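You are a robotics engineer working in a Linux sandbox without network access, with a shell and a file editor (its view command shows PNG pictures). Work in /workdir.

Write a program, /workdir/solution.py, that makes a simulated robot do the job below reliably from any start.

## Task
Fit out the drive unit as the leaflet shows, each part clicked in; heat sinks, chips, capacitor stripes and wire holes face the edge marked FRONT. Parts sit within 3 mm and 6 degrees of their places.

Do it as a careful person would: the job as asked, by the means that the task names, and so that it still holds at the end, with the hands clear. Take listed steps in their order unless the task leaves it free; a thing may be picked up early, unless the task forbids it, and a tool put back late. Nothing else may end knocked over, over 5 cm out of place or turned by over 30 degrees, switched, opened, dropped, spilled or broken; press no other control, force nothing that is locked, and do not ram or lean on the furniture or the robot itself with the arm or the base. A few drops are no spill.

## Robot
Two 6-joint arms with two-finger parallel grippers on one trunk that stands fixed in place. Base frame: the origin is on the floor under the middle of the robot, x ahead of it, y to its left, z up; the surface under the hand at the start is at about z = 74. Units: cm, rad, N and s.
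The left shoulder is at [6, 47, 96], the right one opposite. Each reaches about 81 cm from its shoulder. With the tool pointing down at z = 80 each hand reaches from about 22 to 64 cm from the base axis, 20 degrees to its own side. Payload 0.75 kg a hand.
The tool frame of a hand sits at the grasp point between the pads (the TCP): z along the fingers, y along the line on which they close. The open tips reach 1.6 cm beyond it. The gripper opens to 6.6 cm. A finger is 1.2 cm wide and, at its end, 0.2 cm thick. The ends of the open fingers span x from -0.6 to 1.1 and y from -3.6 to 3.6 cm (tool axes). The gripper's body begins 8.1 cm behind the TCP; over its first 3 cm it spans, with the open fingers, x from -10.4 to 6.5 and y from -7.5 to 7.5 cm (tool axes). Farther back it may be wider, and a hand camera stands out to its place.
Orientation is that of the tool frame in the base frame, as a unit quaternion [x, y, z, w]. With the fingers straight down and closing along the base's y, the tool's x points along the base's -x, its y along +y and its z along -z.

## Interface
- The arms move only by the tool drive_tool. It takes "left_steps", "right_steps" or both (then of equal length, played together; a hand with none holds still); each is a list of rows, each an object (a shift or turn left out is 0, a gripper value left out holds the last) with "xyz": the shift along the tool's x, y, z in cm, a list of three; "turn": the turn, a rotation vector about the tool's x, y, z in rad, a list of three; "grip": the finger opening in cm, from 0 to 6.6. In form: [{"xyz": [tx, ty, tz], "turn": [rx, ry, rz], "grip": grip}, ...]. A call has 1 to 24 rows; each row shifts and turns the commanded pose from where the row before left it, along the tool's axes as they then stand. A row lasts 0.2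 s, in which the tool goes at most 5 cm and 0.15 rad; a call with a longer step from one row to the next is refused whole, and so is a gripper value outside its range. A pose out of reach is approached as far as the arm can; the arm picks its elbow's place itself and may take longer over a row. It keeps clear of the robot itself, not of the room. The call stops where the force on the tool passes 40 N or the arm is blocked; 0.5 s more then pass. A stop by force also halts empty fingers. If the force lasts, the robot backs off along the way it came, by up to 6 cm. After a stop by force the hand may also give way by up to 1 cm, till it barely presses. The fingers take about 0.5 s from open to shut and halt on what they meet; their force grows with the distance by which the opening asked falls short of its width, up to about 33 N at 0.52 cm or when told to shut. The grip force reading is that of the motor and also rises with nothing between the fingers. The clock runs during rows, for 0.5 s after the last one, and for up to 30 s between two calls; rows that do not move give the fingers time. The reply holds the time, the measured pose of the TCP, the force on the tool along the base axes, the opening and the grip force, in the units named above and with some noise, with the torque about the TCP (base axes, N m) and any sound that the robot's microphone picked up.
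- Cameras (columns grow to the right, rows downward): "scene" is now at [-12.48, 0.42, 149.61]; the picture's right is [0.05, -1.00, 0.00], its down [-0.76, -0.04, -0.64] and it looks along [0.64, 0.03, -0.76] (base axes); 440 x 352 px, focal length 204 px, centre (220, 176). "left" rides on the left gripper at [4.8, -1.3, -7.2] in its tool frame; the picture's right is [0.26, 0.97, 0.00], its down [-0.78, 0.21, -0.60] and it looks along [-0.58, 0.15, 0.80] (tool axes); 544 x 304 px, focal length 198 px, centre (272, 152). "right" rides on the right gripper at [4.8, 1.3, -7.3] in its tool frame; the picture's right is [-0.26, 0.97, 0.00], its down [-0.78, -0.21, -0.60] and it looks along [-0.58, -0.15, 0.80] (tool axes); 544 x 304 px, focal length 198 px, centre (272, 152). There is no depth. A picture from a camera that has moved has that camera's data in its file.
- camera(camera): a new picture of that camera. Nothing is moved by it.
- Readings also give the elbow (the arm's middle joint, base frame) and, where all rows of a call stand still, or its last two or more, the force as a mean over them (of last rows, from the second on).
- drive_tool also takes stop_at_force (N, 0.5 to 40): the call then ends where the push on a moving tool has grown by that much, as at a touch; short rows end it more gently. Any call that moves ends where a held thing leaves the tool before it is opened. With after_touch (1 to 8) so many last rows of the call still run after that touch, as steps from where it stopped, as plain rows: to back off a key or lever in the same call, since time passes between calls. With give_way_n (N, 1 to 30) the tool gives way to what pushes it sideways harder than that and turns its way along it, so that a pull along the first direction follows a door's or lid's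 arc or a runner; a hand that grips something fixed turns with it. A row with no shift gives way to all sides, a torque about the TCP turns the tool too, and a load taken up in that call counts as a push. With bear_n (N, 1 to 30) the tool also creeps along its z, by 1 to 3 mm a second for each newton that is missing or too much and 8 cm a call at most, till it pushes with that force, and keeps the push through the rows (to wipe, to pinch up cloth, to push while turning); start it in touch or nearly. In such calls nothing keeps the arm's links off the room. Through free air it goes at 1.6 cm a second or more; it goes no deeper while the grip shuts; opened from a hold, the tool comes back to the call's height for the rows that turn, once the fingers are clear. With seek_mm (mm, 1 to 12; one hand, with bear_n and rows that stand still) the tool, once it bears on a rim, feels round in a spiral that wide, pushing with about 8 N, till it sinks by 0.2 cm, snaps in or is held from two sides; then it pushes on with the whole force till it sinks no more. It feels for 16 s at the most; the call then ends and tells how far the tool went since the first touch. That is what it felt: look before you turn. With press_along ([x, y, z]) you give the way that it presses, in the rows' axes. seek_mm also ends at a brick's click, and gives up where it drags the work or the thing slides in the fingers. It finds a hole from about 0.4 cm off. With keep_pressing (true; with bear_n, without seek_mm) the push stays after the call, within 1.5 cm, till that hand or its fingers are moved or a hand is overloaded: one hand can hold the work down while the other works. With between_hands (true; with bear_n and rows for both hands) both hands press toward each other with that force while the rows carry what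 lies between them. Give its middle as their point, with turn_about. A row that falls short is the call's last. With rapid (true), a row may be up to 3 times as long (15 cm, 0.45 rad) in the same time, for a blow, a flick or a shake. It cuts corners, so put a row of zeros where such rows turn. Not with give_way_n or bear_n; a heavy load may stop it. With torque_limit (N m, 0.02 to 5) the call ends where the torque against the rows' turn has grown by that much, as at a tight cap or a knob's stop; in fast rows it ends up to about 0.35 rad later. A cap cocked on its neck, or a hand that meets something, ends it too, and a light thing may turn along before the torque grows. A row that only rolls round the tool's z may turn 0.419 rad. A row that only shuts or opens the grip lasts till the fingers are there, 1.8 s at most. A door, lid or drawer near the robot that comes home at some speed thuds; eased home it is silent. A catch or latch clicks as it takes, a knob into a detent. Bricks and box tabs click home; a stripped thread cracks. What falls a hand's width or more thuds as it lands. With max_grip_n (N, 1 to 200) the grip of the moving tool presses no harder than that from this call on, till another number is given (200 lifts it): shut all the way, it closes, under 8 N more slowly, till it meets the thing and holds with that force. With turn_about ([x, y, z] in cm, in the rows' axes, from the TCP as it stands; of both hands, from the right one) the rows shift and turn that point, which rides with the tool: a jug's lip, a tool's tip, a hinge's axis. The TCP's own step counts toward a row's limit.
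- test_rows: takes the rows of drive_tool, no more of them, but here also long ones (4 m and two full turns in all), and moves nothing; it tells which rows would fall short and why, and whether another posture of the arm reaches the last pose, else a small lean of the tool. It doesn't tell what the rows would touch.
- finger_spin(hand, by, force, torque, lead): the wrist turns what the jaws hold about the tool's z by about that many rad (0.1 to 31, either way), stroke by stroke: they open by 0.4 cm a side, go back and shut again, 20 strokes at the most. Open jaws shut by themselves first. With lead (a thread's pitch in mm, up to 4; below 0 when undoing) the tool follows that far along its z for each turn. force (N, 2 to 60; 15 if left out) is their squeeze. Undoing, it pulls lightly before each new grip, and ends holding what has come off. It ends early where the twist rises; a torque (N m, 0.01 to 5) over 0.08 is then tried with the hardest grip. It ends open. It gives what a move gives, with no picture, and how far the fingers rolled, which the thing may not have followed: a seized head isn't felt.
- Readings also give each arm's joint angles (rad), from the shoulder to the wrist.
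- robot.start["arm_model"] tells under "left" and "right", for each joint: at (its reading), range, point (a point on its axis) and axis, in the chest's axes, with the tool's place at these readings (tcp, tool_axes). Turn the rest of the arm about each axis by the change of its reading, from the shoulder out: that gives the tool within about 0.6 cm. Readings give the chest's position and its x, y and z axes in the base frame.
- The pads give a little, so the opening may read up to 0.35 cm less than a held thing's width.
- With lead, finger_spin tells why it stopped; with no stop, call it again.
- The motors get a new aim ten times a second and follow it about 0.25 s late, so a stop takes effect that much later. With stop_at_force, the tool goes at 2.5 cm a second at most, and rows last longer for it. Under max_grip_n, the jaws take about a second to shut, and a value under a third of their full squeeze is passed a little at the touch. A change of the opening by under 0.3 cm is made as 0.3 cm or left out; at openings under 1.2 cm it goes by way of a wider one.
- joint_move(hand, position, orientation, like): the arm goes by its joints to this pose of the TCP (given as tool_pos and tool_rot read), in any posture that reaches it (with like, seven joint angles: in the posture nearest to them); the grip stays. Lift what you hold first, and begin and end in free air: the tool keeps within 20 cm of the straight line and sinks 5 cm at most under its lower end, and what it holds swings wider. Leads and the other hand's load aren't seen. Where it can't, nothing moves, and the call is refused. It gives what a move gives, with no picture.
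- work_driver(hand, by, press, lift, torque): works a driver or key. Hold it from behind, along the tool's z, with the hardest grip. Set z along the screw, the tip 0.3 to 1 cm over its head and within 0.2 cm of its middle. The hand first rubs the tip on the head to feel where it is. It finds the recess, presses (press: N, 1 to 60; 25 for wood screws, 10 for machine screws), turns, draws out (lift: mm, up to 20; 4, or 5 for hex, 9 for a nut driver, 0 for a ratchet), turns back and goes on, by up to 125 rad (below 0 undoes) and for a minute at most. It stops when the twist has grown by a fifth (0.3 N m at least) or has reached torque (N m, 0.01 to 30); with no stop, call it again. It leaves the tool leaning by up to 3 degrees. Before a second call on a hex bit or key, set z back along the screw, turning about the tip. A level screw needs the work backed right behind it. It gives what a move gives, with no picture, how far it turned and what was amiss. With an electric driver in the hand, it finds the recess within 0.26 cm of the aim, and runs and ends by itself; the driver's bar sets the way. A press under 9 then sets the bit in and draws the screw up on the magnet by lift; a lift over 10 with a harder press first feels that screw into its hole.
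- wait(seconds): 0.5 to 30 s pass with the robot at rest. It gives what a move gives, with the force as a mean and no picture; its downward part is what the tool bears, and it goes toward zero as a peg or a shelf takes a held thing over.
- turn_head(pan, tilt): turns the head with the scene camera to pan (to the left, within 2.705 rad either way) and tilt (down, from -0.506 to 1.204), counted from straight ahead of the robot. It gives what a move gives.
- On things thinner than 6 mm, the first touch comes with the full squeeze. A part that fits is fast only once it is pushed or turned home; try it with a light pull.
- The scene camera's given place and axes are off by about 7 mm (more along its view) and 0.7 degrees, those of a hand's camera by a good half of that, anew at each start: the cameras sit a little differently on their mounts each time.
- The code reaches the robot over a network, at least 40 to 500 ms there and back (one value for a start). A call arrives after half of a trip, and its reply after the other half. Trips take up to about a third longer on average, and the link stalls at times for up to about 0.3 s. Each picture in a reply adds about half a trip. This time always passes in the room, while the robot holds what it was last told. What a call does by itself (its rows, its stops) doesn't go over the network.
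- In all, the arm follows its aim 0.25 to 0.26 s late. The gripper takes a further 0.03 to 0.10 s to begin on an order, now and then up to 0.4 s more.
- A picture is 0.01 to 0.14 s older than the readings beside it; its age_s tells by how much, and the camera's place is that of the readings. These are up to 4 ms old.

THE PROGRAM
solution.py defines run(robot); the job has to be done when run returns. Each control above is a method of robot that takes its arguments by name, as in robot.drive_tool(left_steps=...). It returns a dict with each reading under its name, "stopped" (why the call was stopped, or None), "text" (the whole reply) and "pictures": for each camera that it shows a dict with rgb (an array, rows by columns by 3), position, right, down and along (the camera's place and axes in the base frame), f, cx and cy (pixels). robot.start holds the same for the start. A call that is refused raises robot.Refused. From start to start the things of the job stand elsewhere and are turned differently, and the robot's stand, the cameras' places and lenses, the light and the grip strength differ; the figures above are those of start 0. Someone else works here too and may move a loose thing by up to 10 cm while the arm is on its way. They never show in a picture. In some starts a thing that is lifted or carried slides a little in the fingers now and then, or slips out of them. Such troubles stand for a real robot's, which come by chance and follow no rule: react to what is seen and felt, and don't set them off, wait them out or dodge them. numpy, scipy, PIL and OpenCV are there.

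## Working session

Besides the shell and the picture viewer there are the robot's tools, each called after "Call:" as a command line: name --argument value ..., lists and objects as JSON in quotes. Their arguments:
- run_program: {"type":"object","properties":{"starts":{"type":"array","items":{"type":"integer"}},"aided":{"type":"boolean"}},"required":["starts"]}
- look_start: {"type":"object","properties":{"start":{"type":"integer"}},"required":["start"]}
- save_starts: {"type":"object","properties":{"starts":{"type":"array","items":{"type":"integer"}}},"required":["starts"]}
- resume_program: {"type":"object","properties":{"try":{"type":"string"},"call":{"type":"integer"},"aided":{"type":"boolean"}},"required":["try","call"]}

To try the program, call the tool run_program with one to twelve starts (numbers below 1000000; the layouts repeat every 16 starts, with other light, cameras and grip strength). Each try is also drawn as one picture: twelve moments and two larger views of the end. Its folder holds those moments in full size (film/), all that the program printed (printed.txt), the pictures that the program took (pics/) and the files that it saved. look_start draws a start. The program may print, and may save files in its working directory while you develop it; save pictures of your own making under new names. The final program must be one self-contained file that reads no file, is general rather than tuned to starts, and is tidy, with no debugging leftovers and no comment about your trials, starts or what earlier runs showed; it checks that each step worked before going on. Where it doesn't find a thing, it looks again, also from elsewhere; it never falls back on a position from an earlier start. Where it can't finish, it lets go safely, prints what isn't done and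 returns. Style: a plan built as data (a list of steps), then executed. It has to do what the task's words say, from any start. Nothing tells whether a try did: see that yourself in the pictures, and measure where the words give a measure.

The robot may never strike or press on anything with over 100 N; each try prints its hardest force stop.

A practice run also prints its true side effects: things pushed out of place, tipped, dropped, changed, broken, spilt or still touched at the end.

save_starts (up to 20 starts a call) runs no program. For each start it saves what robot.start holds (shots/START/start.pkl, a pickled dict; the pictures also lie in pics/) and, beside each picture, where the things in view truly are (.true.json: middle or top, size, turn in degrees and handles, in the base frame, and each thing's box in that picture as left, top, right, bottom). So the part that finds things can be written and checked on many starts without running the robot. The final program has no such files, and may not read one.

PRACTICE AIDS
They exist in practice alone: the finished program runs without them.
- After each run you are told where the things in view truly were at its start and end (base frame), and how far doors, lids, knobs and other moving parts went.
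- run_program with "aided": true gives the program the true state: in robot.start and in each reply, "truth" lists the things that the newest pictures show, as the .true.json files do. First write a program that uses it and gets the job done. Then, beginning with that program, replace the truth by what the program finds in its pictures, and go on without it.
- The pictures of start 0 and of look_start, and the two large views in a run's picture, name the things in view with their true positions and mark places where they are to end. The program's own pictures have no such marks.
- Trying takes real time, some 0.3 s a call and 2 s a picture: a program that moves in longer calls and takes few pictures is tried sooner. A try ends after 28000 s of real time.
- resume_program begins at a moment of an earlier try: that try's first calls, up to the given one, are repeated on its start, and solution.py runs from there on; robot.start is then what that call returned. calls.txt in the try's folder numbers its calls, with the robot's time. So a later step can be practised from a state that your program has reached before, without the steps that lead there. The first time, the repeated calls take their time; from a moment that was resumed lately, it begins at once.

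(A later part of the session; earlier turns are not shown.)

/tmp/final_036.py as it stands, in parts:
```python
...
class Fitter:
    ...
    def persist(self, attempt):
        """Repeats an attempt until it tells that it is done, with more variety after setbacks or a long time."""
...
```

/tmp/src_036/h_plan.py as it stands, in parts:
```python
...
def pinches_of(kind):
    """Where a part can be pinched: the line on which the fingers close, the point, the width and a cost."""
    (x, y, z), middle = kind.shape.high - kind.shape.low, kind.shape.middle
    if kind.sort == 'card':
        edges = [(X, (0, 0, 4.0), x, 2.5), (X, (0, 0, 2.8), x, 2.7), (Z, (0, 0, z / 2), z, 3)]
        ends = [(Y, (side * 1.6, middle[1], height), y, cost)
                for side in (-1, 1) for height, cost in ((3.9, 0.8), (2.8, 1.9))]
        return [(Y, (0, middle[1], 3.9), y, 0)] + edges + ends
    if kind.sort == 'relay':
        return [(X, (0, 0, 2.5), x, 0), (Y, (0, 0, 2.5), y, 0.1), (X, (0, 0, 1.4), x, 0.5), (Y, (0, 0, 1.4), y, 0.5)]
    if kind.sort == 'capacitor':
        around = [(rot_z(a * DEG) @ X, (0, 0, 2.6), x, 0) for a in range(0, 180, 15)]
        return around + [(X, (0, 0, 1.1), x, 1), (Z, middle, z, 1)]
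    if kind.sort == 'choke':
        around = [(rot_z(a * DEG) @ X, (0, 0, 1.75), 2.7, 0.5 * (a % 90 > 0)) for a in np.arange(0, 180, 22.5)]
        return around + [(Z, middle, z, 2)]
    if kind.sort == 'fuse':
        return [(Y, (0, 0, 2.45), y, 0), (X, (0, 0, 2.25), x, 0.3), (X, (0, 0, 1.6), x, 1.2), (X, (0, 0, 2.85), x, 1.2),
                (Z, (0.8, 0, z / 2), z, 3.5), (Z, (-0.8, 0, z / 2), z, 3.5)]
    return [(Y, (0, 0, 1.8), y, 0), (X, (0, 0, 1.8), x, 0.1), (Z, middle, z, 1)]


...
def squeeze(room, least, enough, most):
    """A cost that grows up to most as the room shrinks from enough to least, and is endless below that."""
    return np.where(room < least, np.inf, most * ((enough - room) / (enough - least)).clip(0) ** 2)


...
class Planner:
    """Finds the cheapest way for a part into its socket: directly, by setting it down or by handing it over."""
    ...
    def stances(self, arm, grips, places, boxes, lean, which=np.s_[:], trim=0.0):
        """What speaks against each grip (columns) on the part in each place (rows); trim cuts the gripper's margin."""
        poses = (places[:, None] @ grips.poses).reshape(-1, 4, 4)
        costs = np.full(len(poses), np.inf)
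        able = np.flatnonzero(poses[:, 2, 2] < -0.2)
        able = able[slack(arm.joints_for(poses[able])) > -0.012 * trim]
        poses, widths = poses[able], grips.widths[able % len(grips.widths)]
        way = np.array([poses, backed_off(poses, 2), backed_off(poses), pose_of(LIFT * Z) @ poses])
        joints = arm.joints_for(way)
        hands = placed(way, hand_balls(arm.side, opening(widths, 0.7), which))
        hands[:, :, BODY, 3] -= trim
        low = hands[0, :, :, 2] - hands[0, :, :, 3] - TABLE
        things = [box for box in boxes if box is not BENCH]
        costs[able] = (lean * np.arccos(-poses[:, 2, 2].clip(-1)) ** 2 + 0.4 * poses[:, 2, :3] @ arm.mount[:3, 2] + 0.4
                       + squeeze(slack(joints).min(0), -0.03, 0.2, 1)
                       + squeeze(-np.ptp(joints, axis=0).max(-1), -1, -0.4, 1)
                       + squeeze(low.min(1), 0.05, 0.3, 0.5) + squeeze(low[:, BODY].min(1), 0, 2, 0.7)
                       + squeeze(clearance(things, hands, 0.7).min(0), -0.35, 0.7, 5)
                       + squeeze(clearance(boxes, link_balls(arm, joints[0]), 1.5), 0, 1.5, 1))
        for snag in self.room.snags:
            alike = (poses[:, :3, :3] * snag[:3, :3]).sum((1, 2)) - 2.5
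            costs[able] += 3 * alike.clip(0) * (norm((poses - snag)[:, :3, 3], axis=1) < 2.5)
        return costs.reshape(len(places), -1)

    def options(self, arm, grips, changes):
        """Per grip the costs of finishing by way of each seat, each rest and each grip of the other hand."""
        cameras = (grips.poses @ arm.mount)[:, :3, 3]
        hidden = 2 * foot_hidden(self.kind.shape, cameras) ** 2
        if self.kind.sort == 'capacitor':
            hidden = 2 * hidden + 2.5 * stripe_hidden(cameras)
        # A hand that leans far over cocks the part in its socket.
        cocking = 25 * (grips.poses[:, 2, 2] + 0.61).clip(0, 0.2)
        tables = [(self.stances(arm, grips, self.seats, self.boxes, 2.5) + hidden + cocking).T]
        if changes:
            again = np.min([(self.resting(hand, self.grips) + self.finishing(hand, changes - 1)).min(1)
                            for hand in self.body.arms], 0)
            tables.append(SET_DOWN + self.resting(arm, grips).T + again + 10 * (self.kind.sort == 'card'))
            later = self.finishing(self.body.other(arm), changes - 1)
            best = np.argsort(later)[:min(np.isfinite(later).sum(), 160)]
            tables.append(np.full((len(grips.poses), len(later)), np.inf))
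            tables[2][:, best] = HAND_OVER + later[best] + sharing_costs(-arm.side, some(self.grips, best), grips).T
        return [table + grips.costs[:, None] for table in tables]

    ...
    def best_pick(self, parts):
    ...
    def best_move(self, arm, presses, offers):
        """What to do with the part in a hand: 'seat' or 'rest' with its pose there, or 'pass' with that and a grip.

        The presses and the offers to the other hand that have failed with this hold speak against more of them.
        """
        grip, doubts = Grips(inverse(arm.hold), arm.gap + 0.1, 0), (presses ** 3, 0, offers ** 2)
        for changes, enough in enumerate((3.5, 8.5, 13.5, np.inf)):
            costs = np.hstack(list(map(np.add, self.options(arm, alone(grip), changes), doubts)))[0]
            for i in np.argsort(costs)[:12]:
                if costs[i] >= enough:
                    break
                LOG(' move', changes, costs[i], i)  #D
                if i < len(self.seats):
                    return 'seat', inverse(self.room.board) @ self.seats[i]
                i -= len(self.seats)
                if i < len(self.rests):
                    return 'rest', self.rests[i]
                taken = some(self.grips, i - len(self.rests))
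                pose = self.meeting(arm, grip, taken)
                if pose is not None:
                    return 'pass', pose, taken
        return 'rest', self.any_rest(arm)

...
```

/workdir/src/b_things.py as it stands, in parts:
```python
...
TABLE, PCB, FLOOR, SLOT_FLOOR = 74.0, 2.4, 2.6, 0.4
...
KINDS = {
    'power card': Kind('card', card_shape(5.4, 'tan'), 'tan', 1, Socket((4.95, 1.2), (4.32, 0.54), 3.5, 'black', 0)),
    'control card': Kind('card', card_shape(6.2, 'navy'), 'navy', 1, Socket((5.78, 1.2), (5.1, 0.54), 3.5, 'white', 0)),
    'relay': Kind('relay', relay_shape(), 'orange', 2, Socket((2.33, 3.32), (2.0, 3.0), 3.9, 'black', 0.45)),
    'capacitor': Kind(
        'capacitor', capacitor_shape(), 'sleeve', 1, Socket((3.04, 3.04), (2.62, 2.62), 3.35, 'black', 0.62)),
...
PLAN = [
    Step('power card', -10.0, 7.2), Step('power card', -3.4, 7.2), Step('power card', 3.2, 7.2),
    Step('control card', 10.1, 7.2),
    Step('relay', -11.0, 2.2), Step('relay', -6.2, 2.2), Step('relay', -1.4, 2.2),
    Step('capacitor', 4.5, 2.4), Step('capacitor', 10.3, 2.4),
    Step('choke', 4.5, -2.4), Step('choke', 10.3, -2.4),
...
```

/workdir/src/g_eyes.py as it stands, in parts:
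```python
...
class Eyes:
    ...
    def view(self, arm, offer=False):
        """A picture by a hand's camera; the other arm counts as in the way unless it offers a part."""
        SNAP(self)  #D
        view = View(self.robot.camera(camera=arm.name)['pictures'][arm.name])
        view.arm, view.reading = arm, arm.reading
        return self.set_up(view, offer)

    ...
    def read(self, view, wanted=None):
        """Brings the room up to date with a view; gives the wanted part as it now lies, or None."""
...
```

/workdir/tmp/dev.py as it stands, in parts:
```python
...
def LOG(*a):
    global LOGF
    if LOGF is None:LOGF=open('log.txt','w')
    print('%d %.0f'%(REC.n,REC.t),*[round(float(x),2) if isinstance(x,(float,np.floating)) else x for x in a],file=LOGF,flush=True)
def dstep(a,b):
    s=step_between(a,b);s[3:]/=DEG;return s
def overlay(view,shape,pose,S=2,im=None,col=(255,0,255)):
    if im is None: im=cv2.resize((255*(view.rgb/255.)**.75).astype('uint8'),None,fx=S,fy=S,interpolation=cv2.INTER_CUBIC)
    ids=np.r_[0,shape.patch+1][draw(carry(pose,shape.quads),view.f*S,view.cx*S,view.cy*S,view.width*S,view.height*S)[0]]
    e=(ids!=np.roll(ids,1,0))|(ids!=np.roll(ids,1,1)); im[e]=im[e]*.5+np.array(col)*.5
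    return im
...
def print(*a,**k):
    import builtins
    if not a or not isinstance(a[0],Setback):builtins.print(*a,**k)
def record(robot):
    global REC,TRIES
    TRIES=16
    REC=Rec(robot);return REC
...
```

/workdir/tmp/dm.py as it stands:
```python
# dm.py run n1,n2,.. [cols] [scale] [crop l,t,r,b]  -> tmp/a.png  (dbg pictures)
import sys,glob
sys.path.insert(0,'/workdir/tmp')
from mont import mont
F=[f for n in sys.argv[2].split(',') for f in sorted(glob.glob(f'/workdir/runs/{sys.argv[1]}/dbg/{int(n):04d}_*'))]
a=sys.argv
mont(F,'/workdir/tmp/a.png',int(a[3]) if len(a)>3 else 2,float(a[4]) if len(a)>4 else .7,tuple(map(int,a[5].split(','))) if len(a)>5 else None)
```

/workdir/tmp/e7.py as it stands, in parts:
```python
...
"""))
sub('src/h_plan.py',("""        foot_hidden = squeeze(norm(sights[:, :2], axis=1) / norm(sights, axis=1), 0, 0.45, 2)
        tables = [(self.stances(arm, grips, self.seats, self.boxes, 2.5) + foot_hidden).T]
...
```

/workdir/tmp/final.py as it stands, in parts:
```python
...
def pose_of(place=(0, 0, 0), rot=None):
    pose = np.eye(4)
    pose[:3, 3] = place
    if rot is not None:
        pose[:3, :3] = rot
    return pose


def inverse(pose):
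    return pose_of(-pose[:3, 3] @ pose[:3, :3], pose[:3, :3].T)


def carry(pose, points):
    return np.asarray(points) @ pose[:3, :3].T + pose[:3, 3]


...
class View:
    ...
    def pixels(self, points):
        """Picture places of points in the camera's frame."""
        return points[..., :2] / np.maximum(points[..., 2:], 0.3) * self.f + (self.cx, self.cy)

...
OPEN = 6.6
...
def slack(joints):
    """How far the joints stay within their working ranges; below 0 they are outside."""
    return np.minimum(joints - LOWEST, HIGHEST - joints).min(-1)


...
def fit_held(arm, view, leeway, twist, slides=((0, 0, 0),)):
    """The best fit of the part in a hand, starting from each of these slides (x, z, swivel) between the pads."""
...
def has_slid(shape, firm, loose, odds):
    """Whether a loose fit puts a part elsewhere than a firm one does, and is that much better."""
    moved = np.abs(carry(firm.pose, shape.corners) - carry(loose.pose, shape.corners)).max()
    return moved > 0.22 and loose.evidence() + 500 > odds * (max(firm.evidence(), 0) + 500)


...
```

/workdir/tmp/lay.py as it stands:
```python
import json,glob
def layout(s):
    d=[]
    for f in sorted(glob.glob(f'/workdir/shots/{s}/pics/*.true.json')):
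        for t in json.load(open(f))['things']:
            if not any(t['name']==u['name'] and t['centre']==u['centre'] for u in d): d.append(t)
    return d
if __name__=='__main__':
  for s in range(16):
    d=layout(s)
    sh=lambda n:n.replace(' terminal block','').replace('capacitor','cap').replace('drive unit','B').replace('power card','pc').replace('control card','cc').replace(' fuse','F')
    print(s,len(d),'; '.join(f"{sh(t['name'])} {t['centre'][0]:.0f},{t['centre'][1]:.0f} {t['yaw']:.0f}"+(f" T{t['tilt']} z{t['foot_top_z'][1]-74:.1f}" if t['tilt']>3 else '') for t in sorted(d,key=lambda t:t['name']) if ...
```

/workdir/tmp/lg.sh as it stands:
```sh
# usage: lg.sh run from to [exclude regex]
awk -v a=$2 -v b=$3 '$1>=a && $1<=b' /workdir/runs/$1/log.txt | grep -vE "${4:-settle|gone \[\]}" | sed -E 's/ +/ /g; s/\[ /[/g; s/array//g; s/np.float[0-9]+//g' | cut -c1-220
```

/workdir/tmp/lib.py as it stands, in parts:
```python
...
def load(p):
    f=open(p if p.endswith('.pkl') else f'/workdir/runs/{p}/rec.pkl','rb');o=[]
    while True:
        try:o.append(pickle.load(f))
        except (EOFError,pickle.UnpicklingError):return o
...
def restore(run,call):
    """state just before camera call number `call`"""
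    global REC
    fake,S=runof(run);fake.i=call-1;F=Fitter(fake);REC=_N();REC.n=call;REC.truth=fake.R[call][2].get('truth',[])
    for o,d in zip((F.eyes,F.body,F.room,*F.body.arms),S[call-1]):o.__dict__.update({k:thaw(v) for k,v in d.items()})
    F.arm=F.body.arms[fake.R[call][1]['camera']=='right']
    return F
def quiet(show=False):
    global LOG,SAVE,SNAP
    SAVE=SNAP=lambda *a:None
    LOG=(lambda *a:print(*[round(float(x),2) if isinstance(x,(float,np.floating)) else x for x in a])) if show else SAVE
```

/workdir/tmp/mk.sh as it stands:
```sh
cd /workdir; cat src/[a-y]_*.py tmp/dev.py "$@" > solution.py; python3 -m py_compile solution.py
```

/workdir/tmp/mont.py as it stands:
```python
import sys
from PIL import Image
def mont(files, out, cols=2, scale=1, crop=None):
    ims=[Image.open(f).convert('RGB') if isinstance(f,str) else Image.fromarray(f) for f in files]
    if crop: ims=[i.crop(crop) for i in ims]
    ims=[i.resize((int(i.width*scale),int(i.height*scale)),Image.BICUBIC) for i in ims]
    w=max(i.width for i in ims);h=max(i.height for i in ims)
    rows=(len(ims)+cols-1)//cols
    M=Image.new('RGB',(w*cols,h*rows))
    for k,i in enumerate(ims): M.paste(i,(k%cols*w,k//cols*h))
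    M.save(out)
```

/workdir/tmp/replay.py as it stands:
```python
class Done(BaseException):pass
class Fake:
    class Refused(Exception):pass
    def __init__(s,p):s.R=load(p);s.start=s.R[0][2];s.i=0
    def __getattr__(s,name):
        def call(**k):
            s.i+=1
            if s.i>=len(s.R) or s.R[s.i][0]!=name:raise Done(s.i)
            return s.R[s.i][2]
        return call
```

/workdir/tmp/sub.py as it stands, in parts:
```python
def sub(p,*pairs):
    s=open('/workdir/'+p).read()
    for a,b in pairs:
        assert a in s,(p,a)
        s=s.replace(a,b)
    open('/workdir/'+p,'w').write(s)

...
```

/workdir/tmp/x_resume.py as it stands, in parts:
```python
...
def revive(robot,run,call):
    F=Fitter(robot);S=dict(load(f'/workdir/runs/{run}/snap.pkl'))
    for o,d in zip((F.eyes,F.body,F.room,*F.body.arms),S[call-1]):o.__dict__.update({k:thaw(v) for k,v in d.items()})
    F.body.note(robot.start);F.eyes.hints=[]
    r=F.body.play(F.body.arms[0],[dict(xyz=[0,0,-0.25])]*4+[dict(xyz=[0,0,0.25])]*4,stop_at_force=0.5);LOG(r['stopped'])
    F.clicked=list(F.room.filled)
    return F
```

```bash
cd /workdir && cat > tmp/cg2.py <<'E'
exec(open('tmp/lib.py').read())
quiet()
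from multiprocessing import Pool
np.set_printoptions(precision=2,suppress=True,linewidth=170)
NEW=KINDS['control card'];ns=dict(globals());exec(open('/tmp/src_036/b_things.py').read(),ns);OLD=NEW._replace(shape=ns['KINDS']['control card'].shape)
def one(run):
    o=[];w=[];sl=[];step=''
    for l in open(f'runs/{run}/log.txt'):
        if 'STEP' in l:step=l
        if 'control' in step and ' hold ' in l:o.append(int(l.split()[0]))
        if 'control' in step and ' wanted ' in l:w.append(int(l.split()[0]))
        if 'slot control' in l and not step:sl.append(int(l.split()[0]))
    out=[]
    for c in o+w+sorted(set(sl)):
        if o.count(c)>1:continue
        r=[]
        for K in (OLD,NEW):
            KINDS['control card']=K
            F=restore(run,c);arm=F.arm;view=F.eyes.view(arm)
            if c in o:
                firm=fit_held(arm,view,1,1)
                loose=fit_held(arm,view,4,.5,itertools.product(np.linspace(-1,1,5),np.linspace(-1,1,5),[0]))
                r.append((firm.match,has_slid(arm.part.shape,firm,loose,1.1),firm.pose))
            else:
                p=[p for p in F.room.parts if p.name=='control card']
                F.eyes.read(view,p[0] if p and c in w else None)
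                p=[p for p in F.room.parts if p.name=='control card']
                r.append((p[0].match,len(p[0].rivals),p[0].pose) if p else (0,0,np.eye(4)))
        out.append((run,c,'hold' if c in o else 'want' if c in w else 'slot',r[0][0],r[1][0],r[0][1],r[1][1],np.array(dstep(r[0][2],r[1][2]))))
    return out
with Pool(4) as p:R=sum(p.map(one,[d.split('/')[-1] for d in sorted(glob.glob('runs/03[125]_start*'))]),[])
for k in('hold','want','slot'):
    A=np.array([np.r_[r[3:5],r[7]] for r in R if r[2]==k and r[3] and r[4]]);print(k,len(A));print(np.percentile(A,[0,10,50,90,100],axis=0))
for r in R:
    if r[5]!=r[6] or r[4]<r[3]-.07 or np.abs(r[7][:3]).max()>.2:print(*r[:3],np.round(r[3:5],2),*r[5:])
E
time python3 tmp/cg2.py
```

```text
hold 158
[[ 0.48  0.51 -0.19 -0.1  -0.09 -1.26 -1.55 -0.37]
 [ 0.62  0.61 -0.04 -0.01 -0.02 -0.11 -0.67 -0.12]
 [ 0.81  0.81  0.    0.    0.    0.03 -0.04  0.01]
 [ 0.9   0.9   0.07  0.02  0.04  0.31  0.44  0.09]
 [ 0.96  0.95  0.12  0.11  0.14  0.85  1.18  0.22]]
want 54
[[ 0.68  0.8  -0.07 -0.05 -0.   -0.43 -0.53 -0.3 ]
 [ 0.84  0.86 -0.02 -0.02 -0.   -0.17 -0.15 -0.05]
 [ 0.91  0.92  0.    0.   -0.    0.03 -0.02 -0.01]
 [ 0.96  0.95  0.02  0.04  0.    0.55  0.16  0.03]
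 [ 0.98  0.97  0.04  0.09  0.    1.14  0.6   0.07]]
slot 36
[[ 0.65  0.77 -0.61 -0.32 -0.03 -0.92 -0.55 -1.61]
 [ 0.73  0.83 -0.14 -0.06 -0.   -0.5  -0.18 -0.28]
 [ 0.88  0.87  0.    0.    0.   -0.   -0.02 -0.01]
 [ 0.94  0.94  0.08  0.22  0.    1.03  0.04  0.36]
 [ 0.96  0.96  0.71  0.98  0.01  2.22  0.24  0.95]]
031_start138 201 want [0.91 0.94] 2 1 [-0.03  0.02 -0.    0.2   0.09  0.01]
031_start138 205 want [0.95 0.95] 2 1 [ 0.01 -0.01  0.   -0.09 -0.04 -0.01]
031_start139 156 hold [0.62 0.55] False False [-0.01 -0.   -0.    0.    0.12  0.01]
031_start139 164 hold [0.78 0.7 ] False False [-0.   -0.01 -0.   -0.07  0.06 -0.01]
031_start139 31 slot [0.94 0.94] 1 1 [ 0.15  0.26  0.    2.22 -0.17  0.11]
031_start140 31 slot [0.82 0.84] 1 1 [-0.39  0.62 -0.02 -0.2  -0.03  0.51]
031_start144 156 want [0.89 0.9 ] 3 2 [ 0.01  0.   -0.    0.06 -0.15  0.  ]
031_start146 186 hold [0.78 0.74] False True [ 0.    0.05  0.1   0.43 -0.47  0.08]
031_start146 29 slot [0.96 0.92] 1 1 [-0.61  0.19  0.    1.47  0.03  0.62]
032_start147 29 slot [0.89 0.83] 1 1 [ 0.71 -0.32  0.01  1.12 -0.14 -0.25]
032_start148 25 slot [0.77 0.  ] 1 0 [ 20.31 -54.72 -72.82  -1.33   1.32  88.64]
032_start149 25 slot [0.92 0.81] 1 1 [-0.06 -0.01 -0.    0.94  0.03 -1.19]
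032_start155 155 want [0.94 0.94] 4 2 [ 0.02  0.01 -0.    0.06 -0.08  0.  ]
032_start156 33 slot [0.88 0.8 ] 1 1 [ 0.   -0.07  0.   -0.86 -0.03 -0.06]
035_start160 154 want [0.95 0.95] 4 3 [ 0.02  0.01 -0.    0.04 -0.11  0.05]
035_start160 158 want [0.9 0.9] 3 2 [ 0.01 -0.02  0.   -0.24 -0.05  0.01]
035_start161 159 hold [0.81 0.74] False False [ 0.01  0.01 -0.01  0.08 -0.06  0.01]
035_start163 29 slot [0.67 0.85] 2 1 [ 0.04  0.02 -0.    0.12 -0.08 -0.  ]
035_start165 27 slot [0.84 0.77] 1 1 [ 0.23 -0.22  0.01 -0.92 -0.2   0.32]
035_start165 29 slot [0.84 0.84] 1 1 [-0.11  0.98 -0.03 -0.54  0.21  0.95]
035_start170 177 want [0.87 0.89] 1 2 [-0.    0.   -0.    0.03 -0.   -0.01]
035_start171 142 want [0.96 0.95] 1 2 [ 0.01  0.   -0.    0.02 -0.16  0.02]
035_start171 27 slot [0.79 0.83] 1 1 [-0.52  0.36 -0.    0.7  -0.02 -1.61]
real	1m52.414s
user	3m35.877s
sys	0m3.774s
```

```bash
cd /workdir && cat > tmp/cg3.py <<'E'
exec(open('tmp/lib.py').read())
quiet()
np.set_printoptions(precision=2,suppress=True,linewidth=170)
NEW=KINDS['control card'];ns=dict(globals());exec(open('/tmp/src_036/b_things.py').read(),ns);OLD=NEW._replace(shape=ns['KINDS']['control card'].shape)
ims=[]
for run,c in (('031_start140',31),('031_start146',29),('032_start147',29),('032_start148',25),('035_start165',29),('035_start171',27)):
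    row=[]
    for K in (OLD,NEW):
        KINDS['control card']=K
        F=restore(run,c);arm=F.arm;view=F.eyes.view(arm);F.eyes.read(view)
        p=[p for p in F.room.parts if p.name=='control card'];slot=F.room.tray@pose_of((3,3.1,SLOT_FLOOR))
        print(run,p and (round(p[0].match,2),round(float(p[0].gain),1),dstep(slot,p[0].pose)))
        pose=p[0].pose if p else slot
        x,y=np.clip(view.pixels(carry(inverse(view.pose)@slot,(0,0,2.6))).astype(int),50,(494,254))
        row.append(cv2.resize(overlay(view,K.shape,inverse(view.pose)@pose)[2*y-100:2*y+100,2*x-100:2*x+100],None,fx=1.3,fy=1.3))
    ims.append(np.vstack(row))
cv2.imwrite('tmp/a.png',np.hstack(ims)[...,::-1])
E
python3 tmp/cg3.py; grep -n "    def lying" -A24 src/e_room.py
```

```text
031_start140 (0.82, 3.0, array([0.09, 0.07, 0.  , 2.  , 0.1 , 0.02]))
031_start140 (0.84, 2.8, array([0.07, 0.09, 0.  , 1.79, 0.05, 0.05]))
031_start146 (0.96, 2.4, array([ 0.95,  0.06,  0.  ,  0.13, -0.05, -0.58]))
031_start146 (0.92, 2.3, array([ 0.35,  0.25,  0.  ,  1.6 , -0.02,  0.04]))
032_start147 (0.89, 3.1, array([-0.47,  0.34,  0.  ,  1.71,  0.02,  0.07]))
032_start147 (0.83, 2.9, array([ 0.17,  0.41,  0.  ,  2.83, -0.12, -0.3 ]))
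032_start148 (0.77, 1.5, array([0.45, 0.34, 0.  , 1.69, 0.01, 2.05]))
032_start148 []
035_start165 (0.84, 2.2, array([ 0.74, -0.93,  0.  ,  1.97, -0.16, -1.52]))
035_start165 (0.84, 3.3, array([ 0.66,  0.05,  0.  ,  1.43,  0.04, -0.57]))
035_start171 (0.79, 4.7, array([ 1.19, -0.09,  0.  ,  0.94, -0.15,  1.22]))
035_start171 (0.83, 4.0, array([ 0.66,  0.26,  0.  ,  1.65, -0.15, -0.39]))
167:    def lying(self, name, pose):
168-        """A part at a rough pose; it may lean where its support is uneven."""
169-        kind = KINDS[name]
170-        middle = kind.shape.middle
171-        uneven = np.ptp(self.heights(carry(pose, middle + 1.1 * (part_balls(kind.shape)[:, :3] - middle)))) > 0.1
172-        lean = 0.2 if uneven or kind.sort == 'card' else 0.008
173-        info = belief(pose[:3, :3], (0.6, 0.6, 0.4 if uneven else 0.2), (lean, lean, 0.2))
174-        if kind.sort == 'card' and pose[2, 2] > 0.9:
175-            info = belief(np.eye(3), (0.6, 0.6, 0.2), (0.02, 0.005, 0.2))
176-        about = adjoint(pose_of(-middle))
177-        return Part(name, pose, about.T @ info @ about)
178-
179-    def add(self, part):
180-        """Lists a part as resting on its support, and keeps how much lower it was seen."""
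181-        corners = carry(part.pose, part.shape.quads.reshape(-1, 3))
182-        floors = np.minimum(self.heights(corners), self.heights(0.6 * corners + 0.4 * part.middle))
183-        sunk = (floors - corners[:, 2]).max()
184-        if part.kind.sort == 'card' and part.pose[2, 2] > 0.9:
185-            sunk = TABLE + SLOT_FLOOR - part.pose[2, 3]
186-        part.sunk = sunk if abs(sunk) < 1.2 else 0.0
187-        for rival in part.rivals:
188-            rival.pose = shifted(rival.pose, part.sunk * Z)
189-        self.parts.append(part)
190-
191-    def put(self, name, pose):
```

View /workdir/tmp/a.png

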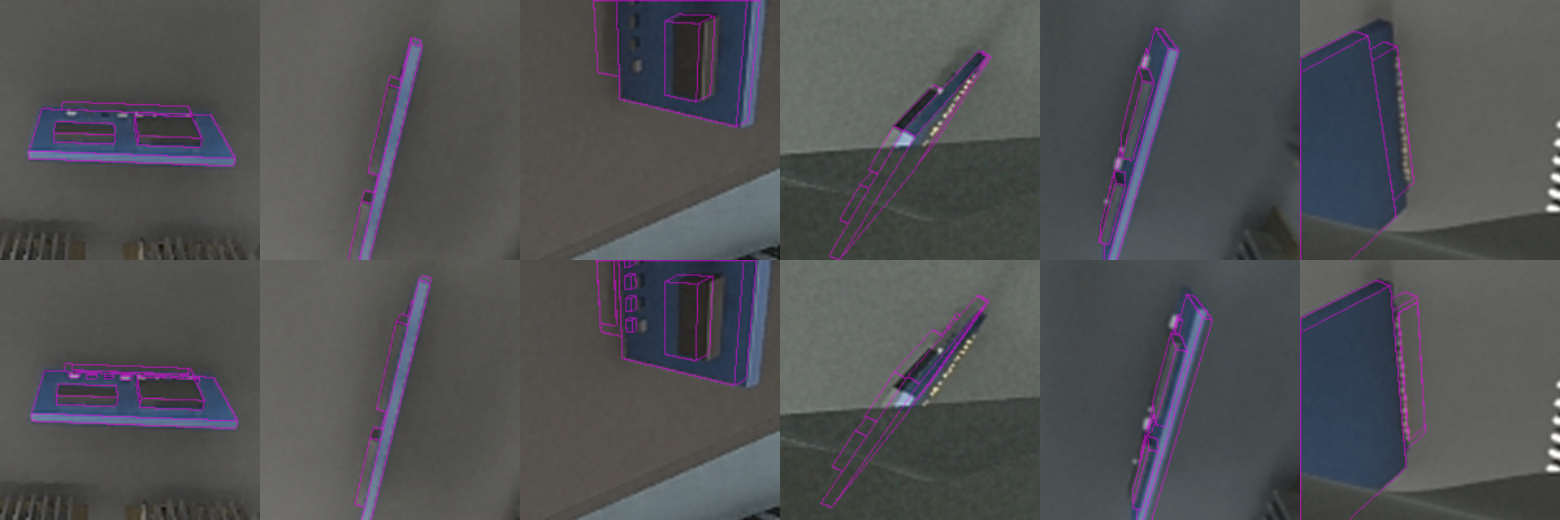

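```bash
cd /workdir && sed -n 1,33p src/d_arm.py; sed -n 58,78p src/d_arm.py; grep -n "    def go" -A22 src/i_work.py; grep -n "    def travel" -A42 src/f_body.py; grep -n "fell short" -B12 -A3 src/f_body.py
```

```text
# ---------------------------------------------------------------- the arms

UPPER_ARM, FOREARM, HAND = 30.594, 30.0, 20.0
OPEN = 6.6
DOWN = np.diag([-1.0, 1.0, -1.0])
# Waist, upper arm from the vertical, elbow bend, forearm roll, wrist pitch, wrist spin.
LOWEST = np.array([-2.0, -0.9, 0.36, -2.85, 0.25, -2.88])
HIGHEST = np.array([2.0, 1.385, 2.8, 2.85, 2.06, 2.88])
# How far each joint trails its command.
PLAY = np.array([0.0021, 0.016, 0.0065, 0.0025, 0.0025, 0.002])
# In N cm for each rad.
STIFFNESS = np.array([150, 275, 320, 130, 140, 50]) * 100.0
# Spreads of an arm's errors: six joint zeros, the place of its base, the seat of its gripper.
ARM_SPREADS = np.r_[0.012, 0.012, 0.015, 0.05, 0.05, 0.05, 0.6, 0.6, 0.6, 0.15, 0.1, 0.15, 0.006, 0.006, 0.006]


def turns(axis, angles):
    """Rotations about the x, y or z axis (0, 1, 2) for an array of angles."""
    i, j = (axis + 1) % 3, (axis + 2) % 3
    out = np.zeros(np.shape(angles) + (3, 3))
    out[..., axis, axis] = 1
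    out[..., i, i] = out[..., j, j] = np.cos(angles)
    out[..., j, i] = np.sin(angles)
    out[..., i, j] = -out[..., j, i]
    return out


def poses_of(places, rots):
    out = np.zeros(np.broadcast_shapes(np.shape(places)[:-1], np.shape(rots)[:-2]) + (4, 4))
    out[..., :3, :3], out[..., :3, 3], out[..., 3, 3] = rots, places, 1
    return out


    def links(self, joints):
        """Elbow, wrist and tool pose for joint angles."""
        waist, upper, bend, roll, pitch, spin = np.moveaxis(joints, -1, 0)
        base = turns(2, waist)
        fore = base @ turns(1, upper + bend)
        rot = fore @ turns(2, roll) @ turns(1, pitch) @ turns(2, spin)
        elbow = self.shoulder + UPPER_ARM * (base @ turns(1, upper))[..., 2]
        wrist = elbow + FOREARM * fore[..., 2]
        return elbow, wrist, poses_of(wrist + HAND * rot[..., 2], rot)

    def angles(self, poses):
        """Joint angles of a faultless arm for tool poses; out of reach, the elbow is straight."""
        wrist = poses[..., :3, 3] - HAND * poses[..., :3, 2] - self.shoulder
        span = norm(wrist, axis=-1)
        waist = np.arctan2(wrist[..., 1], wrist[..., 0])
        bend = np.arccos(np.clip((span ** 2 - UPPER_ARM ** 2 - FOREARM ** 2) / (2 * UPPER_ARM * FOREARM), -1, 1))
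        upper = np.arccos(wrist[..., 2] / span) - np.arctan2(FOREARM * np.sin(bend), UPPER_ARM + FOREARM * np.cos(bend))
        rest = np.swapaxes(turns(2, waist) @ turns(1, upper + bend), -1, -2) @ poses[..., :3, :3]
        return np.stack([waist, upper, bend, np.arctan2(rest[..., 1, 2], rest[..., 0, 2]),
                         np.arccos(rest[..., 2, 2].clip(-1, 1)), np.arctan2(rest[..., 2, 1], -rest[..., 2, 0])], -1)

85:    def go(self, arm, pose, grip=None):
86-        """Travels to a pose, with the other arm out of the way."""
87-        self.body.park(self.body.other(arm))
88-        self.body.travel(arm, pose, grip)
89-
90-    def approach(self, arm, goal, gap):
91-        """Lines the fingers up just short of a pose."""
92-        self.body.glide(arm, backed_off(goal, 2.6), grip=gap)
93-        self.body.settle(arm, backed_off(goal, 2.3), within=(0.15, 0.15, 0.6), moves=2)
94-
95-    def take(self, arm, part, pose, grip, excess):
96-        """Shuts the fingers on a part that is at a pose; tells whether their opening fits it."""
97-        self.body.grip(arm, 0)
98-        LOG('  shut', arm.gap, grip.widths, dstep(inverse(grip.poses), inverse(arm.pose) @ pose))  #D
99-        if not max(EMPTY, 0.6 * grip.widths - 0.6) < arm.gap < grip.widths + excess:
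100-            return False
101-        arm.part, arm.pinch, arm.hold = part, grip.poses, centred(part.kind, inverse(arm.pose) @ pose, grip.poses)
102-        self.presses, self.offers, self.inspections, self.unsure = 0, 0, 0, False
103-        return True
104-
105-    def let_go(self, arm, away, spare=0.8):
106-        """Opens the fingers a little and draws the hand back to a pose."""
107-        arm.part = None
119:    def travel(self, arm, pose, grip=None):
120-        """Goes through free air to a pose, roughly."""
121-        start, goal = arm.angles(arm.aim) + arm.errors[:6], arm.joints_for(pose)
122-        if slack(goal) < -0.1:
123-            raise Setback(f'out of reach for the {arm.name} arm')
124-        way = self.way_to(arm, start, goal, arm.gap if grip is None else grip)
125-        self.drive(arm, self.swing(arm, way), grip)
126-
127-    def glide(self, arm, pose, speed=1.5, grip=None):
128-        """Goes straight to a pose, commanding each soft joint as far ahead as it will trail."""
129-        poses = [arm.reading] + self.line(arm.reading, arm.counted(arm.joints_for(pose)), speed)
130-        joints = arm.angles(np.array(poses))
131-        lead, strain, aims = arm.lead, arm.strain, []
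132-        for before, after in zip(joints, joints[1:]):
133-            change = after - before
134-            strain = np.clip(strain + np.where(np.abs(change) > 0.001, 12 * change, 0), -PLAY, PLAY)
135-            aims += [before + lead + strain] * (not aims) + [after + lead + strain]
136-        return self.drive(arm, list(arm.links(np.array(aims))[2]), grip)
137-
138-    def nudge(self, arm, change):
139-        """Turns joints a little, taking up their play first."""
140-        strain = np.clip(arm.strain + 8 * change, -PLAY, PLAY)
141-        return self.turn(arm, change + (strain - arm.strain) * (1, 0.75, 0, 1, 1, 1))
142-
143-    def turn(self, arm, change, rows=1):
144-        joints = arm.angles(arm.aim) + np.linspace(0, change, rows + 1)[1:]
145-        return self.drive(arm, list(arm.links(joints)[2]))
146-
147-    def relax(self, arm, lead):
148-        """Stops pushing, given the lead that the arm had in free air."""
149-        self.turn(arm, arm.angles(arm.reading) + lead - arm.angles(arm.aim), 3)
150-        arm.strain = np.zeros(6)
151-
152-    def settle(self, arm, pose, point=TIP, within=(0.1, 0.1, 0.12), moves=8):
153-        """Brings a point of the hand to where it would be at a pose, or as low as it gets without pushing."""
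154-        lead, free = arm.lead, max(arm.push, 2.5)
155-        for move in range(moves):
156-            miss = carry(pose, point) - carry(arm.pose, point)
157-            off = miss / within / max(1, 0.4 * move)
158-            LOG('  settle', miss, dstep(arm.pose, pose)[3:])  #D
159-            if norm(miss / (0.4, 0.4, 0.9)) > 1 or apart(arm.pose, pose)[1] > 2 * DEG:
160-                self.glide(arm, pose, 1.0)
161-            elif norm(off[:2]) > 1 or abs(off[2]) > 1:
48-            poses = [arm.aim, *aims[first:first + 24]]
49-            steps = [step_between(a, b).tolist() for a, b in zip(poses, poses[1:])]
50-            rows = [dict(xyz=step[:3], turn=step[3:]) for step in steps]
51-            if grip is not None and first == 0:
52-                rows[0]['grip'] = float(grip)
53-            reply = self.play(arm, rows)
54-            if reply['stopped']:
55-                raise Setback(reply['stopped'])
56-            if 'out of reach' in reply['text']:
57-                # A stop makes the commanded pose known again.
58-                arm.aim = arm.reading
59-                self.play(arm, [dict(xyz=[0, 0, -0.25])] * 4 + [dict(xyz=[0, 0, 0.25])] * 4, stop_at_force=0.5)
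60:                raise Setback(f'the {arm.name} arm fell short')
61-            arm.aim = poses[-1]
62-            for change in np.diff(arm.angles(np.array(poses)), axis=0):
63-                arm.strain = np.clip(arm.strain + change, -PLAY, PLAY)
```

```bash
cd /workdir && PYTHONPATH=tmp python3 - <<'E'
from sub import *
sub('src/h_plan.py',("""        edges = [(X, (0, 0, 4.0), x, 2.5), (X, (0, 0, 2.8), x, 2.7), (Z, (0, 0, z / 2), z, 3)]
""","""        tight = 3 * (x > OPEN - 0.6)
        edges = [(X, (0, 0, 4.0), x, 2.5 + tight), (X, (0, 0, 2.8), x, 2.7 + tight), (Z, (0, 0, z / 2), z, 3)]
"""),("squeeze(slack(joints).min(0), -0.03, 0.2, 1)","squeeze(slack(joints).min(0), -0.095 if trim else -0.03, 0.2, 1)"),
("in each place (rows); trim cuts the gripper's margin.","in each place (rows); trim cuts the margins."),
("""        tables = [(self.stances(arm, grips, self.seats, self.boxes, 2.5) + hidden + cocking).T]""",
"""        tables = [(self.stances(arm, grips, self.seats, self.boxes, 2.5, trim=self.trim) + hidden + cocking).T]"""),
("""        for changes, enough in enumerate((3.5, 8.5, 13.5, np.inf)):
            costs = np.hstack(list(""","""        for changes, enough, self.trim in ((0, 3.5, 0), (1, 8.5, 0), (2, 13.5, 0), (3, np.inf, 0), (0, np.inf, 0.7)):
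            costs = np.hstack(list("""))
sub('src/h_plan.py',("""        for changes, enough, self.trim in ((0, 3.5, 0), (1, 8.5, 0), (2, 13.5, 0), (3, np.inf, 0), (0, np.inf, 0.7)):
""","""        for changes, enough, trim in ((0, 3.5, 0), (1, 8.5, 0), (2, 13.5, 0), (3, np.inf, 0), (0, np.inf, 0.7)):
            self.trim = trim
"""))
E
cat tmp/x_resume.py tmp/x_152.py; cat > tmp/t185.py <<'E'
exec(open('tmp/lib.py').read())
F=restore('037_start182',221);quiet(True);print(Planner(F.body,PLAN[3]).best_move(F.arm,0,0)[0])
F=restore('037_start182',211);quiet(True);Planner(F.body,PLAN[3]).best_pick([p for p in F.room.parts if p.name=='control card'])
F=restore('037_start182',241);quiet(True);Planner(F.body,PLAN[3]).best_pick([p for p in F.room.parts if p.name=='control card'])
E
python3 tmp/t185.py; sed -n 228,234p runs/037_start182/calls.txt
```

```text
def load(p):
    f=open(p,'rb');o=[]
    while True:
        try:o.append(pickle.load(f))
        except (EOFError,pickle.UnpicklingError):return o
def thaw(t):
    if t[0]=='Part':
        d={k:thaw(v) for k,v in t[1].items()};p=Part(d['name'],d['pose'],d['info']);p.__dict__.update(d)
        for r in t[2]:
            q=p
            if r:q=Part(*r[:3]);q.score=r[3]
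            p.rivals.append(q)
        return p
    if t[0] in('Box','Step'):return globals()[t[0]](*t[1])
    if t[0] in('list','tuple'):return (list if t[0]=='list' else tuple)(thaw(x) for x in t[1])
    return t[1]
def revive(robot,run,call):
    F=Fitter(robot);S=dict(load(f'/workdir/runs/{run}/snap.pkl'))
    for o,d in zip((F.eyes,F.body,F.room,*F.body.arms),S[call-1]):o.__dict__.update({k:thaw(v) for k,v in d.items()})
    F.body.note(robot.start);F.eyes.hints=[]
    r=F.body.play(F.body.arms[0],[dict(xyz=[0,0,-0.25])]*4+[dict(xyz=[0,0,0.25])]*4,stop_at_force=0.5);LOG(r['stopped'])
    F.clicked=list(F.room.filled)
    return F
def run(robot):
    robot=record(robot);f=revive(robot,'032_start152',752)
    f.presses,f.unsure=5,True
    step = next((step for step in PLAN if step not in f.room.filled), None);LOG('STEP',step)
    f.persist(partial(f.advance,step))
    LOG('END')
 move 0 2.37 0
seat
 plan 1 6.37 pick 0.43 skew 0.0 left close[ 0. -1.  0.] along[ 0.61  0.   -0.79] tip[-1.3 -0.1  3.5]
 plan 2 9.81 pick 0.34 skew 0.0 left close[ 0.  0. -1.] along[0.13 0.99 0.  ] tip[0.  0.  2.6]
228 369.6 s drive_tool
229 371.5 s drive_tool
230 373.4 s drive_tool
231 378.2 s drive_tool
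232 382.2 s drive_tool
233 382.3 s camera
234 386.7 s drive_tool
```

```bash
cd /workdir && cat > tmp/x_182.py <<'E'
def run(robot):
    robot=record(robot);f=revive(robot,'037_start182',233)
    f.tows=[np.zeros(3)]*4
    step = next((step for step in PLAN if step not in f.room.filled), None);LOG('STEP',step)
    print(f.persist(partial(f.advance,step)))
    LOG('END')
E
sh tmp/mk.sh tmp/x_resume.py tmp/x_182.py
```

```text
(no output)
```

Call:
resume_program --try "037_start182" --call 232 --aided true

```text
start 182: the program ran to its end; ended at 480 s after 62 calls; force stops 0; side effects: none; picture: runs/038_start182/film.png
truly, at the start (base frame, cm): drive unit middle [50.8, -2.8, 76.0], turned -165.0 degrees; power card middle [57.5, 32.0, 77.0], turned -90.0 degrees; power card middle [57.5, 25.0, 77.0], turned -90.0 degrees; power card middle [57.5, 18.0, 77.0], turned -90.0 degrees; control card middle [52.0, 22.0, 77.0], turned -90.0 degrees; relay middle [36.3, 33.9, 75.8], turned -149.0 degrees; relay middle [62.0, 33.9, 75.8], turned -131.0 degrees; relay middle [51.3, 38.9, 74.9], turned -107.0 degrees; capacitor middle [56.2, -30.4, 76.0], turned -76.0 degrees; capacitor middle [48.0, -38.3, 76.0], turned -96.0 degrees; choke middle [38.1, -21.2, 75.2], turned 52.0 degrees; choke middle [71.7, -31.2, 75.2], turned -82.0 degrees; blue fuse middle [29.0, 19.6, 74.4], turned -156.0 degrees; red fuse middle [71.4, 25.2, 74.4], turned 84.0 degrees; yellow fuse middle [66.3, 16.1, 74.4], turned -75.0 degrees; three-way terminal block middle [40.0, -27.6, 75.3], turned -131.0 degrees
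truly, at the end (base frame, cm): drive unit middle [47.7, -3.8, 76.0], turned -167.0 degrees; power card middle [58.9, -7.8, 79.3], turned -166.0 degrees; power card middle [52.5, -9.3, 79.2], turned -166.0 degrees; power card middle [46.1, -10.8, 79.2], turned -166.0 degrees; control card middle [39.4, -12.7, 79.2], turned -167.0 degrees; relay middle [36.3, 33.9, 75.8], turned -149.0 degrees; relay middle [62.0, 33.9, 75.8], turned -131.0 degrees; relay middle [51.3, 38.9, 74.9], turned -107.0 degrees; capacitor middle [56.2, -30.4, 76.0], turned -76.0 degrees; capacitor middle [48.0, -38.3, 76.0], turned -96.0 degrees; choke middle [38.1, -21.2, 75.2], turned 52.0 degrees; choke middle [71.7, -31.2, 75.2], turned -82.0 degrees; blue fuse middle [29.0, 19.6, 74.4], turned -156.0 degrees; three-way terminal block middle [40.0, -27.6, 75.3], turned -131.0 degrees; five-way terminal block middle [38.9, -33.0, 75.3], turned -129.0 degrees; two-way terminal block middle [45.7, -19.0, 75.3], turned 42.0 degrees
True
```

```bash
cd /workdir; sh tmp/lg.sh 038_start182 0 70 | grep -v " press " | cut -c1-180 | head -40; grep -n "" runs/036_start178/printed.txt; ls runs/036_start178/pics | grep png | tr '\n' ' ' | cut -c1-2000
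```

```text
1 383 << ["stopped in row 2 (left hand): the force on the tool changed by as much as was asked; the commanded pose now lies on the row's line, as far along as the tool got"]
1 383 stopped in row 2 (left hand): the force on the tool changed by as much as was asked; the commanded pose now lies on the row's line, as far along as the tool got
1 383 STEP Step(part='control card', x=10.1, y=7.2)
1 383 plan 1 4.32 pick 1.64 skew 0.0 right close[0. -1. 0.] along[-0.71 0. -0.71] tip[1.2 -0.1 3.5]
3 386 wanted None
3 386 SETBACK the control card is not where it was
3 386 look at [33.5 14.24 76.4 ] 0
6 393 tray 0.83 [-0.14 -0.43 0.14 0.34 -0.13 0.08]
6 393 blob [33.46 14.72 75.5 ] ('control card', ([33.93, 14.18, 74.53]), 'up', ([-0.01, -1. , -0.07]), 0.88, 2.1, 1)
6 393 blob [42.89 6.98 77.9 ] None
6 393 plan 2 10.29 pick 0.78 skew 0.0 left close[0. 0. 1.] along[0.26 0.97 0. ] tip[0. 0. 2.6]
8 400 tray 0.97 [0.06 -0.08 -0.07 0.32 -0.42 0.35]
8 400 wanted ('control card', 0.84, 1.2, ([-0.01, 0.07, 0.02, 0.95, 0.58, -0.14]), 1)
8 400 cost 0.78 0.81 sunk -0.02
16 411 shut 2.67 5.14 [-0.1 -0.01 -0.13 0.17 -0.02 0.02]
19 414 hold firm 0.43 729 loose 0.44 653 [0.02 0.04 -0.01 0.07 -0.01 -0.28]
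19 414 move 1 5.65 992
19 414 meeting 0.86 [27.95 -11.2 85.88]
21 418 hold firm 0.49 203 loose 0.49 411 [-0.15 -0.25 0.05 -0.02 -0.02 2.19]
21 418 SETBACK the control card may have slid
25 425 hold firm 0.54 244 loose 0.64 1025 [0.46 1.21 -0.2 -1.11 0.39 0.85]
25 425 hold firm 0.64 1025 loose 0.64 1030 [0. 0.02 -0. 0.2 -0.1 0.39]
25 425 INSPECTED [0.48 1.27 -0.19 -0.95 0.26 0.92]
25 425 move 1 4.16 986
25 425 meeting 0.81 [28.36 -12.22 84.68]
27 435 hold firm 0.56 608 loose 0.54 643 [-0.02 -0.4 0.02 -0.34 0.17 -10.03]
29 439 offered 0.82 [-0.44 -1.26 -0.26 1.19 -0.54 1.07]
31 441 offered 0.83 [-0.05 -0.03 -0.15 0.06 0.05 0.01]
35 445 shut 0.43 0.54 [-0.19 -0.18 0.15 -0.06 0.49 0.18]
39 453 hold firm 0.78 681 loose 0.83 695 [-0.1 0.06 -0.36 0.3 0.63 0.05]
39 453 move 0 0.08 0
41 457 hold firm 0.72 636 loose 0.73 682 [-0.01 0.01 -0.16 -0.16 -0.32 0.1 ]
41 457 board 0.76 2.39 [-0.02 0.02 0.07 0.22 0.09 -0.04]
43 460 hold firm 0.68 683 loose 0.66 764 [0.07 0.01 -0.16 -0.07 -1.18 0.17]
43 460 board 0.75 13.04 [0.02 0.07 0.06 0.54 -0.29 -0.02]
44 462 over [-0.04 -0. 1.64 0.16 0.15 0.08]
58 476 << ['heard: snap']
60 477 SEEN control card True [0.18 -0.13 -0.08 -0.07 -0.98 -0.14] lean 2.42 [('true', ([-0.01, -0.4 , 0. ]), 0.0, 2)]
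62 480 END
1:the relay did not click in
2:the relay did not click in
3:the relay did not click in
4:the relay did not click in
5:All parts are clicked in.
000_left.png 000_right.png 000_scene.png 004_scene.png 005_left.png 007_left.png 010_left.png 012_left.png 016_scene.png 017_right.png 019_right.png 022_right.png 024_right.png 027_scene.png 029_left.png 031_left.png 034_left.png 036_left.png 039_left.png 041_left.png 044_left.png 046_left.png 049_right.png 053_right.png 056_right.png 058_right.png 061_left.png 065_left.png 073_left.png 076_left.png 078_left.png 115_left.png 125_left.png 127_left.png 130_left.png 152_left.png 160_left.png 164_left.png 166_right.png 168_right.png 176_right.png 179_right.png 181_right.png 203_left.png 209_left.png 212_left.png 214_right.png 216_right.png 223_right.png 225_right.png 227_right.png 257_left.png 259_left.png 262_left.png 264_left.png 271_left.png 275_left.png 278_left.png 306_left.png 309_left.png 311_left.png 313_left.png 339_left.png 341_left.png 344_left.png 356_left.png 358_left.png 361_left.png 364_left.png 370_left.png 373_left.png 376_left.png 400_left.png 402_left.png 404_left.png 406_left.png 434_left.png 436_left.png 439_left.png 452_left.png 458_left.png 460_left.png 462_left.png 489_left.png 491_left.png 495_left.png 498_left.png 506_left.png 508_left.png 510_left.png 535_left.png 538_left.png 540_left.png 543_left.png 546_left.png 555_left.png 557_left.png 559_left.png 582_right.png 591_right.png 595_right.png 598_right.png 617_right.png 628_right.png 630_right.png 632_right.png 650_right.png 659_right.png 663_right.png 665_right.png 684_right.png 694_right.png 698_right.png 700_right.png 720_left.png 733_left.png 735_left.png 737_left.png 767_right.png 780_right.png 783_right.png 785_left.png 787_left.png 793_left.png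 796_left.png 798_left.png 818_left.png 832_left.png 835_left.png 837_left.png 860_right.png 862_right.png 864_right.png 874_right.png 876_right.png 878_right.png 897_right.png 903_right.png 905_right.png 907_right.png 925_right.png 931_right.png 933_right.png 935_right.png 955_right.png 962_right.png 965_right.png 967_right.png 
```

```bash
cd /workdir && ls runs/038_start182/dbg | tr '\n' ' '; python3 tmp/dm.py 038_start182 8,19,21,25,27,31 2 0.7; python3 - <<'E'
exec(open('tmp/lib.py').read())
R=load('038_start182')
print([(i,r[2].get('left_finger_gap')) for i,r in enumerate(R) if 12<i<36 and len(r)>2 and isinstance(r[2],dict)])
E
```

```text
0003_read.jpg 0006_read.jpg 0008_read.jpg 0019_hold.jpg 0021_hold.jpg 0025_hold.jpg 0027_hold.jpg 0029_offer.jpg 0031_offer.jpg 0039_hold.jpg 0041_hold.jpg 0043_hold.jpg [(13, 6.09), (14, 6.06), (15, 6.09), (16, 2.67), (17, 1.88), (18, 1.88), (19, None), (20, 1.88), (21, None), (22, 1.88), (23, None), (24, 1.88), (25, None), (26, 1.88), (27, None), (28, 1.88), (29, None), (30, 1.88), (31, None), (32, 1.88), (33, 1.88), (34, 1.88), (35, 1.88)]
```

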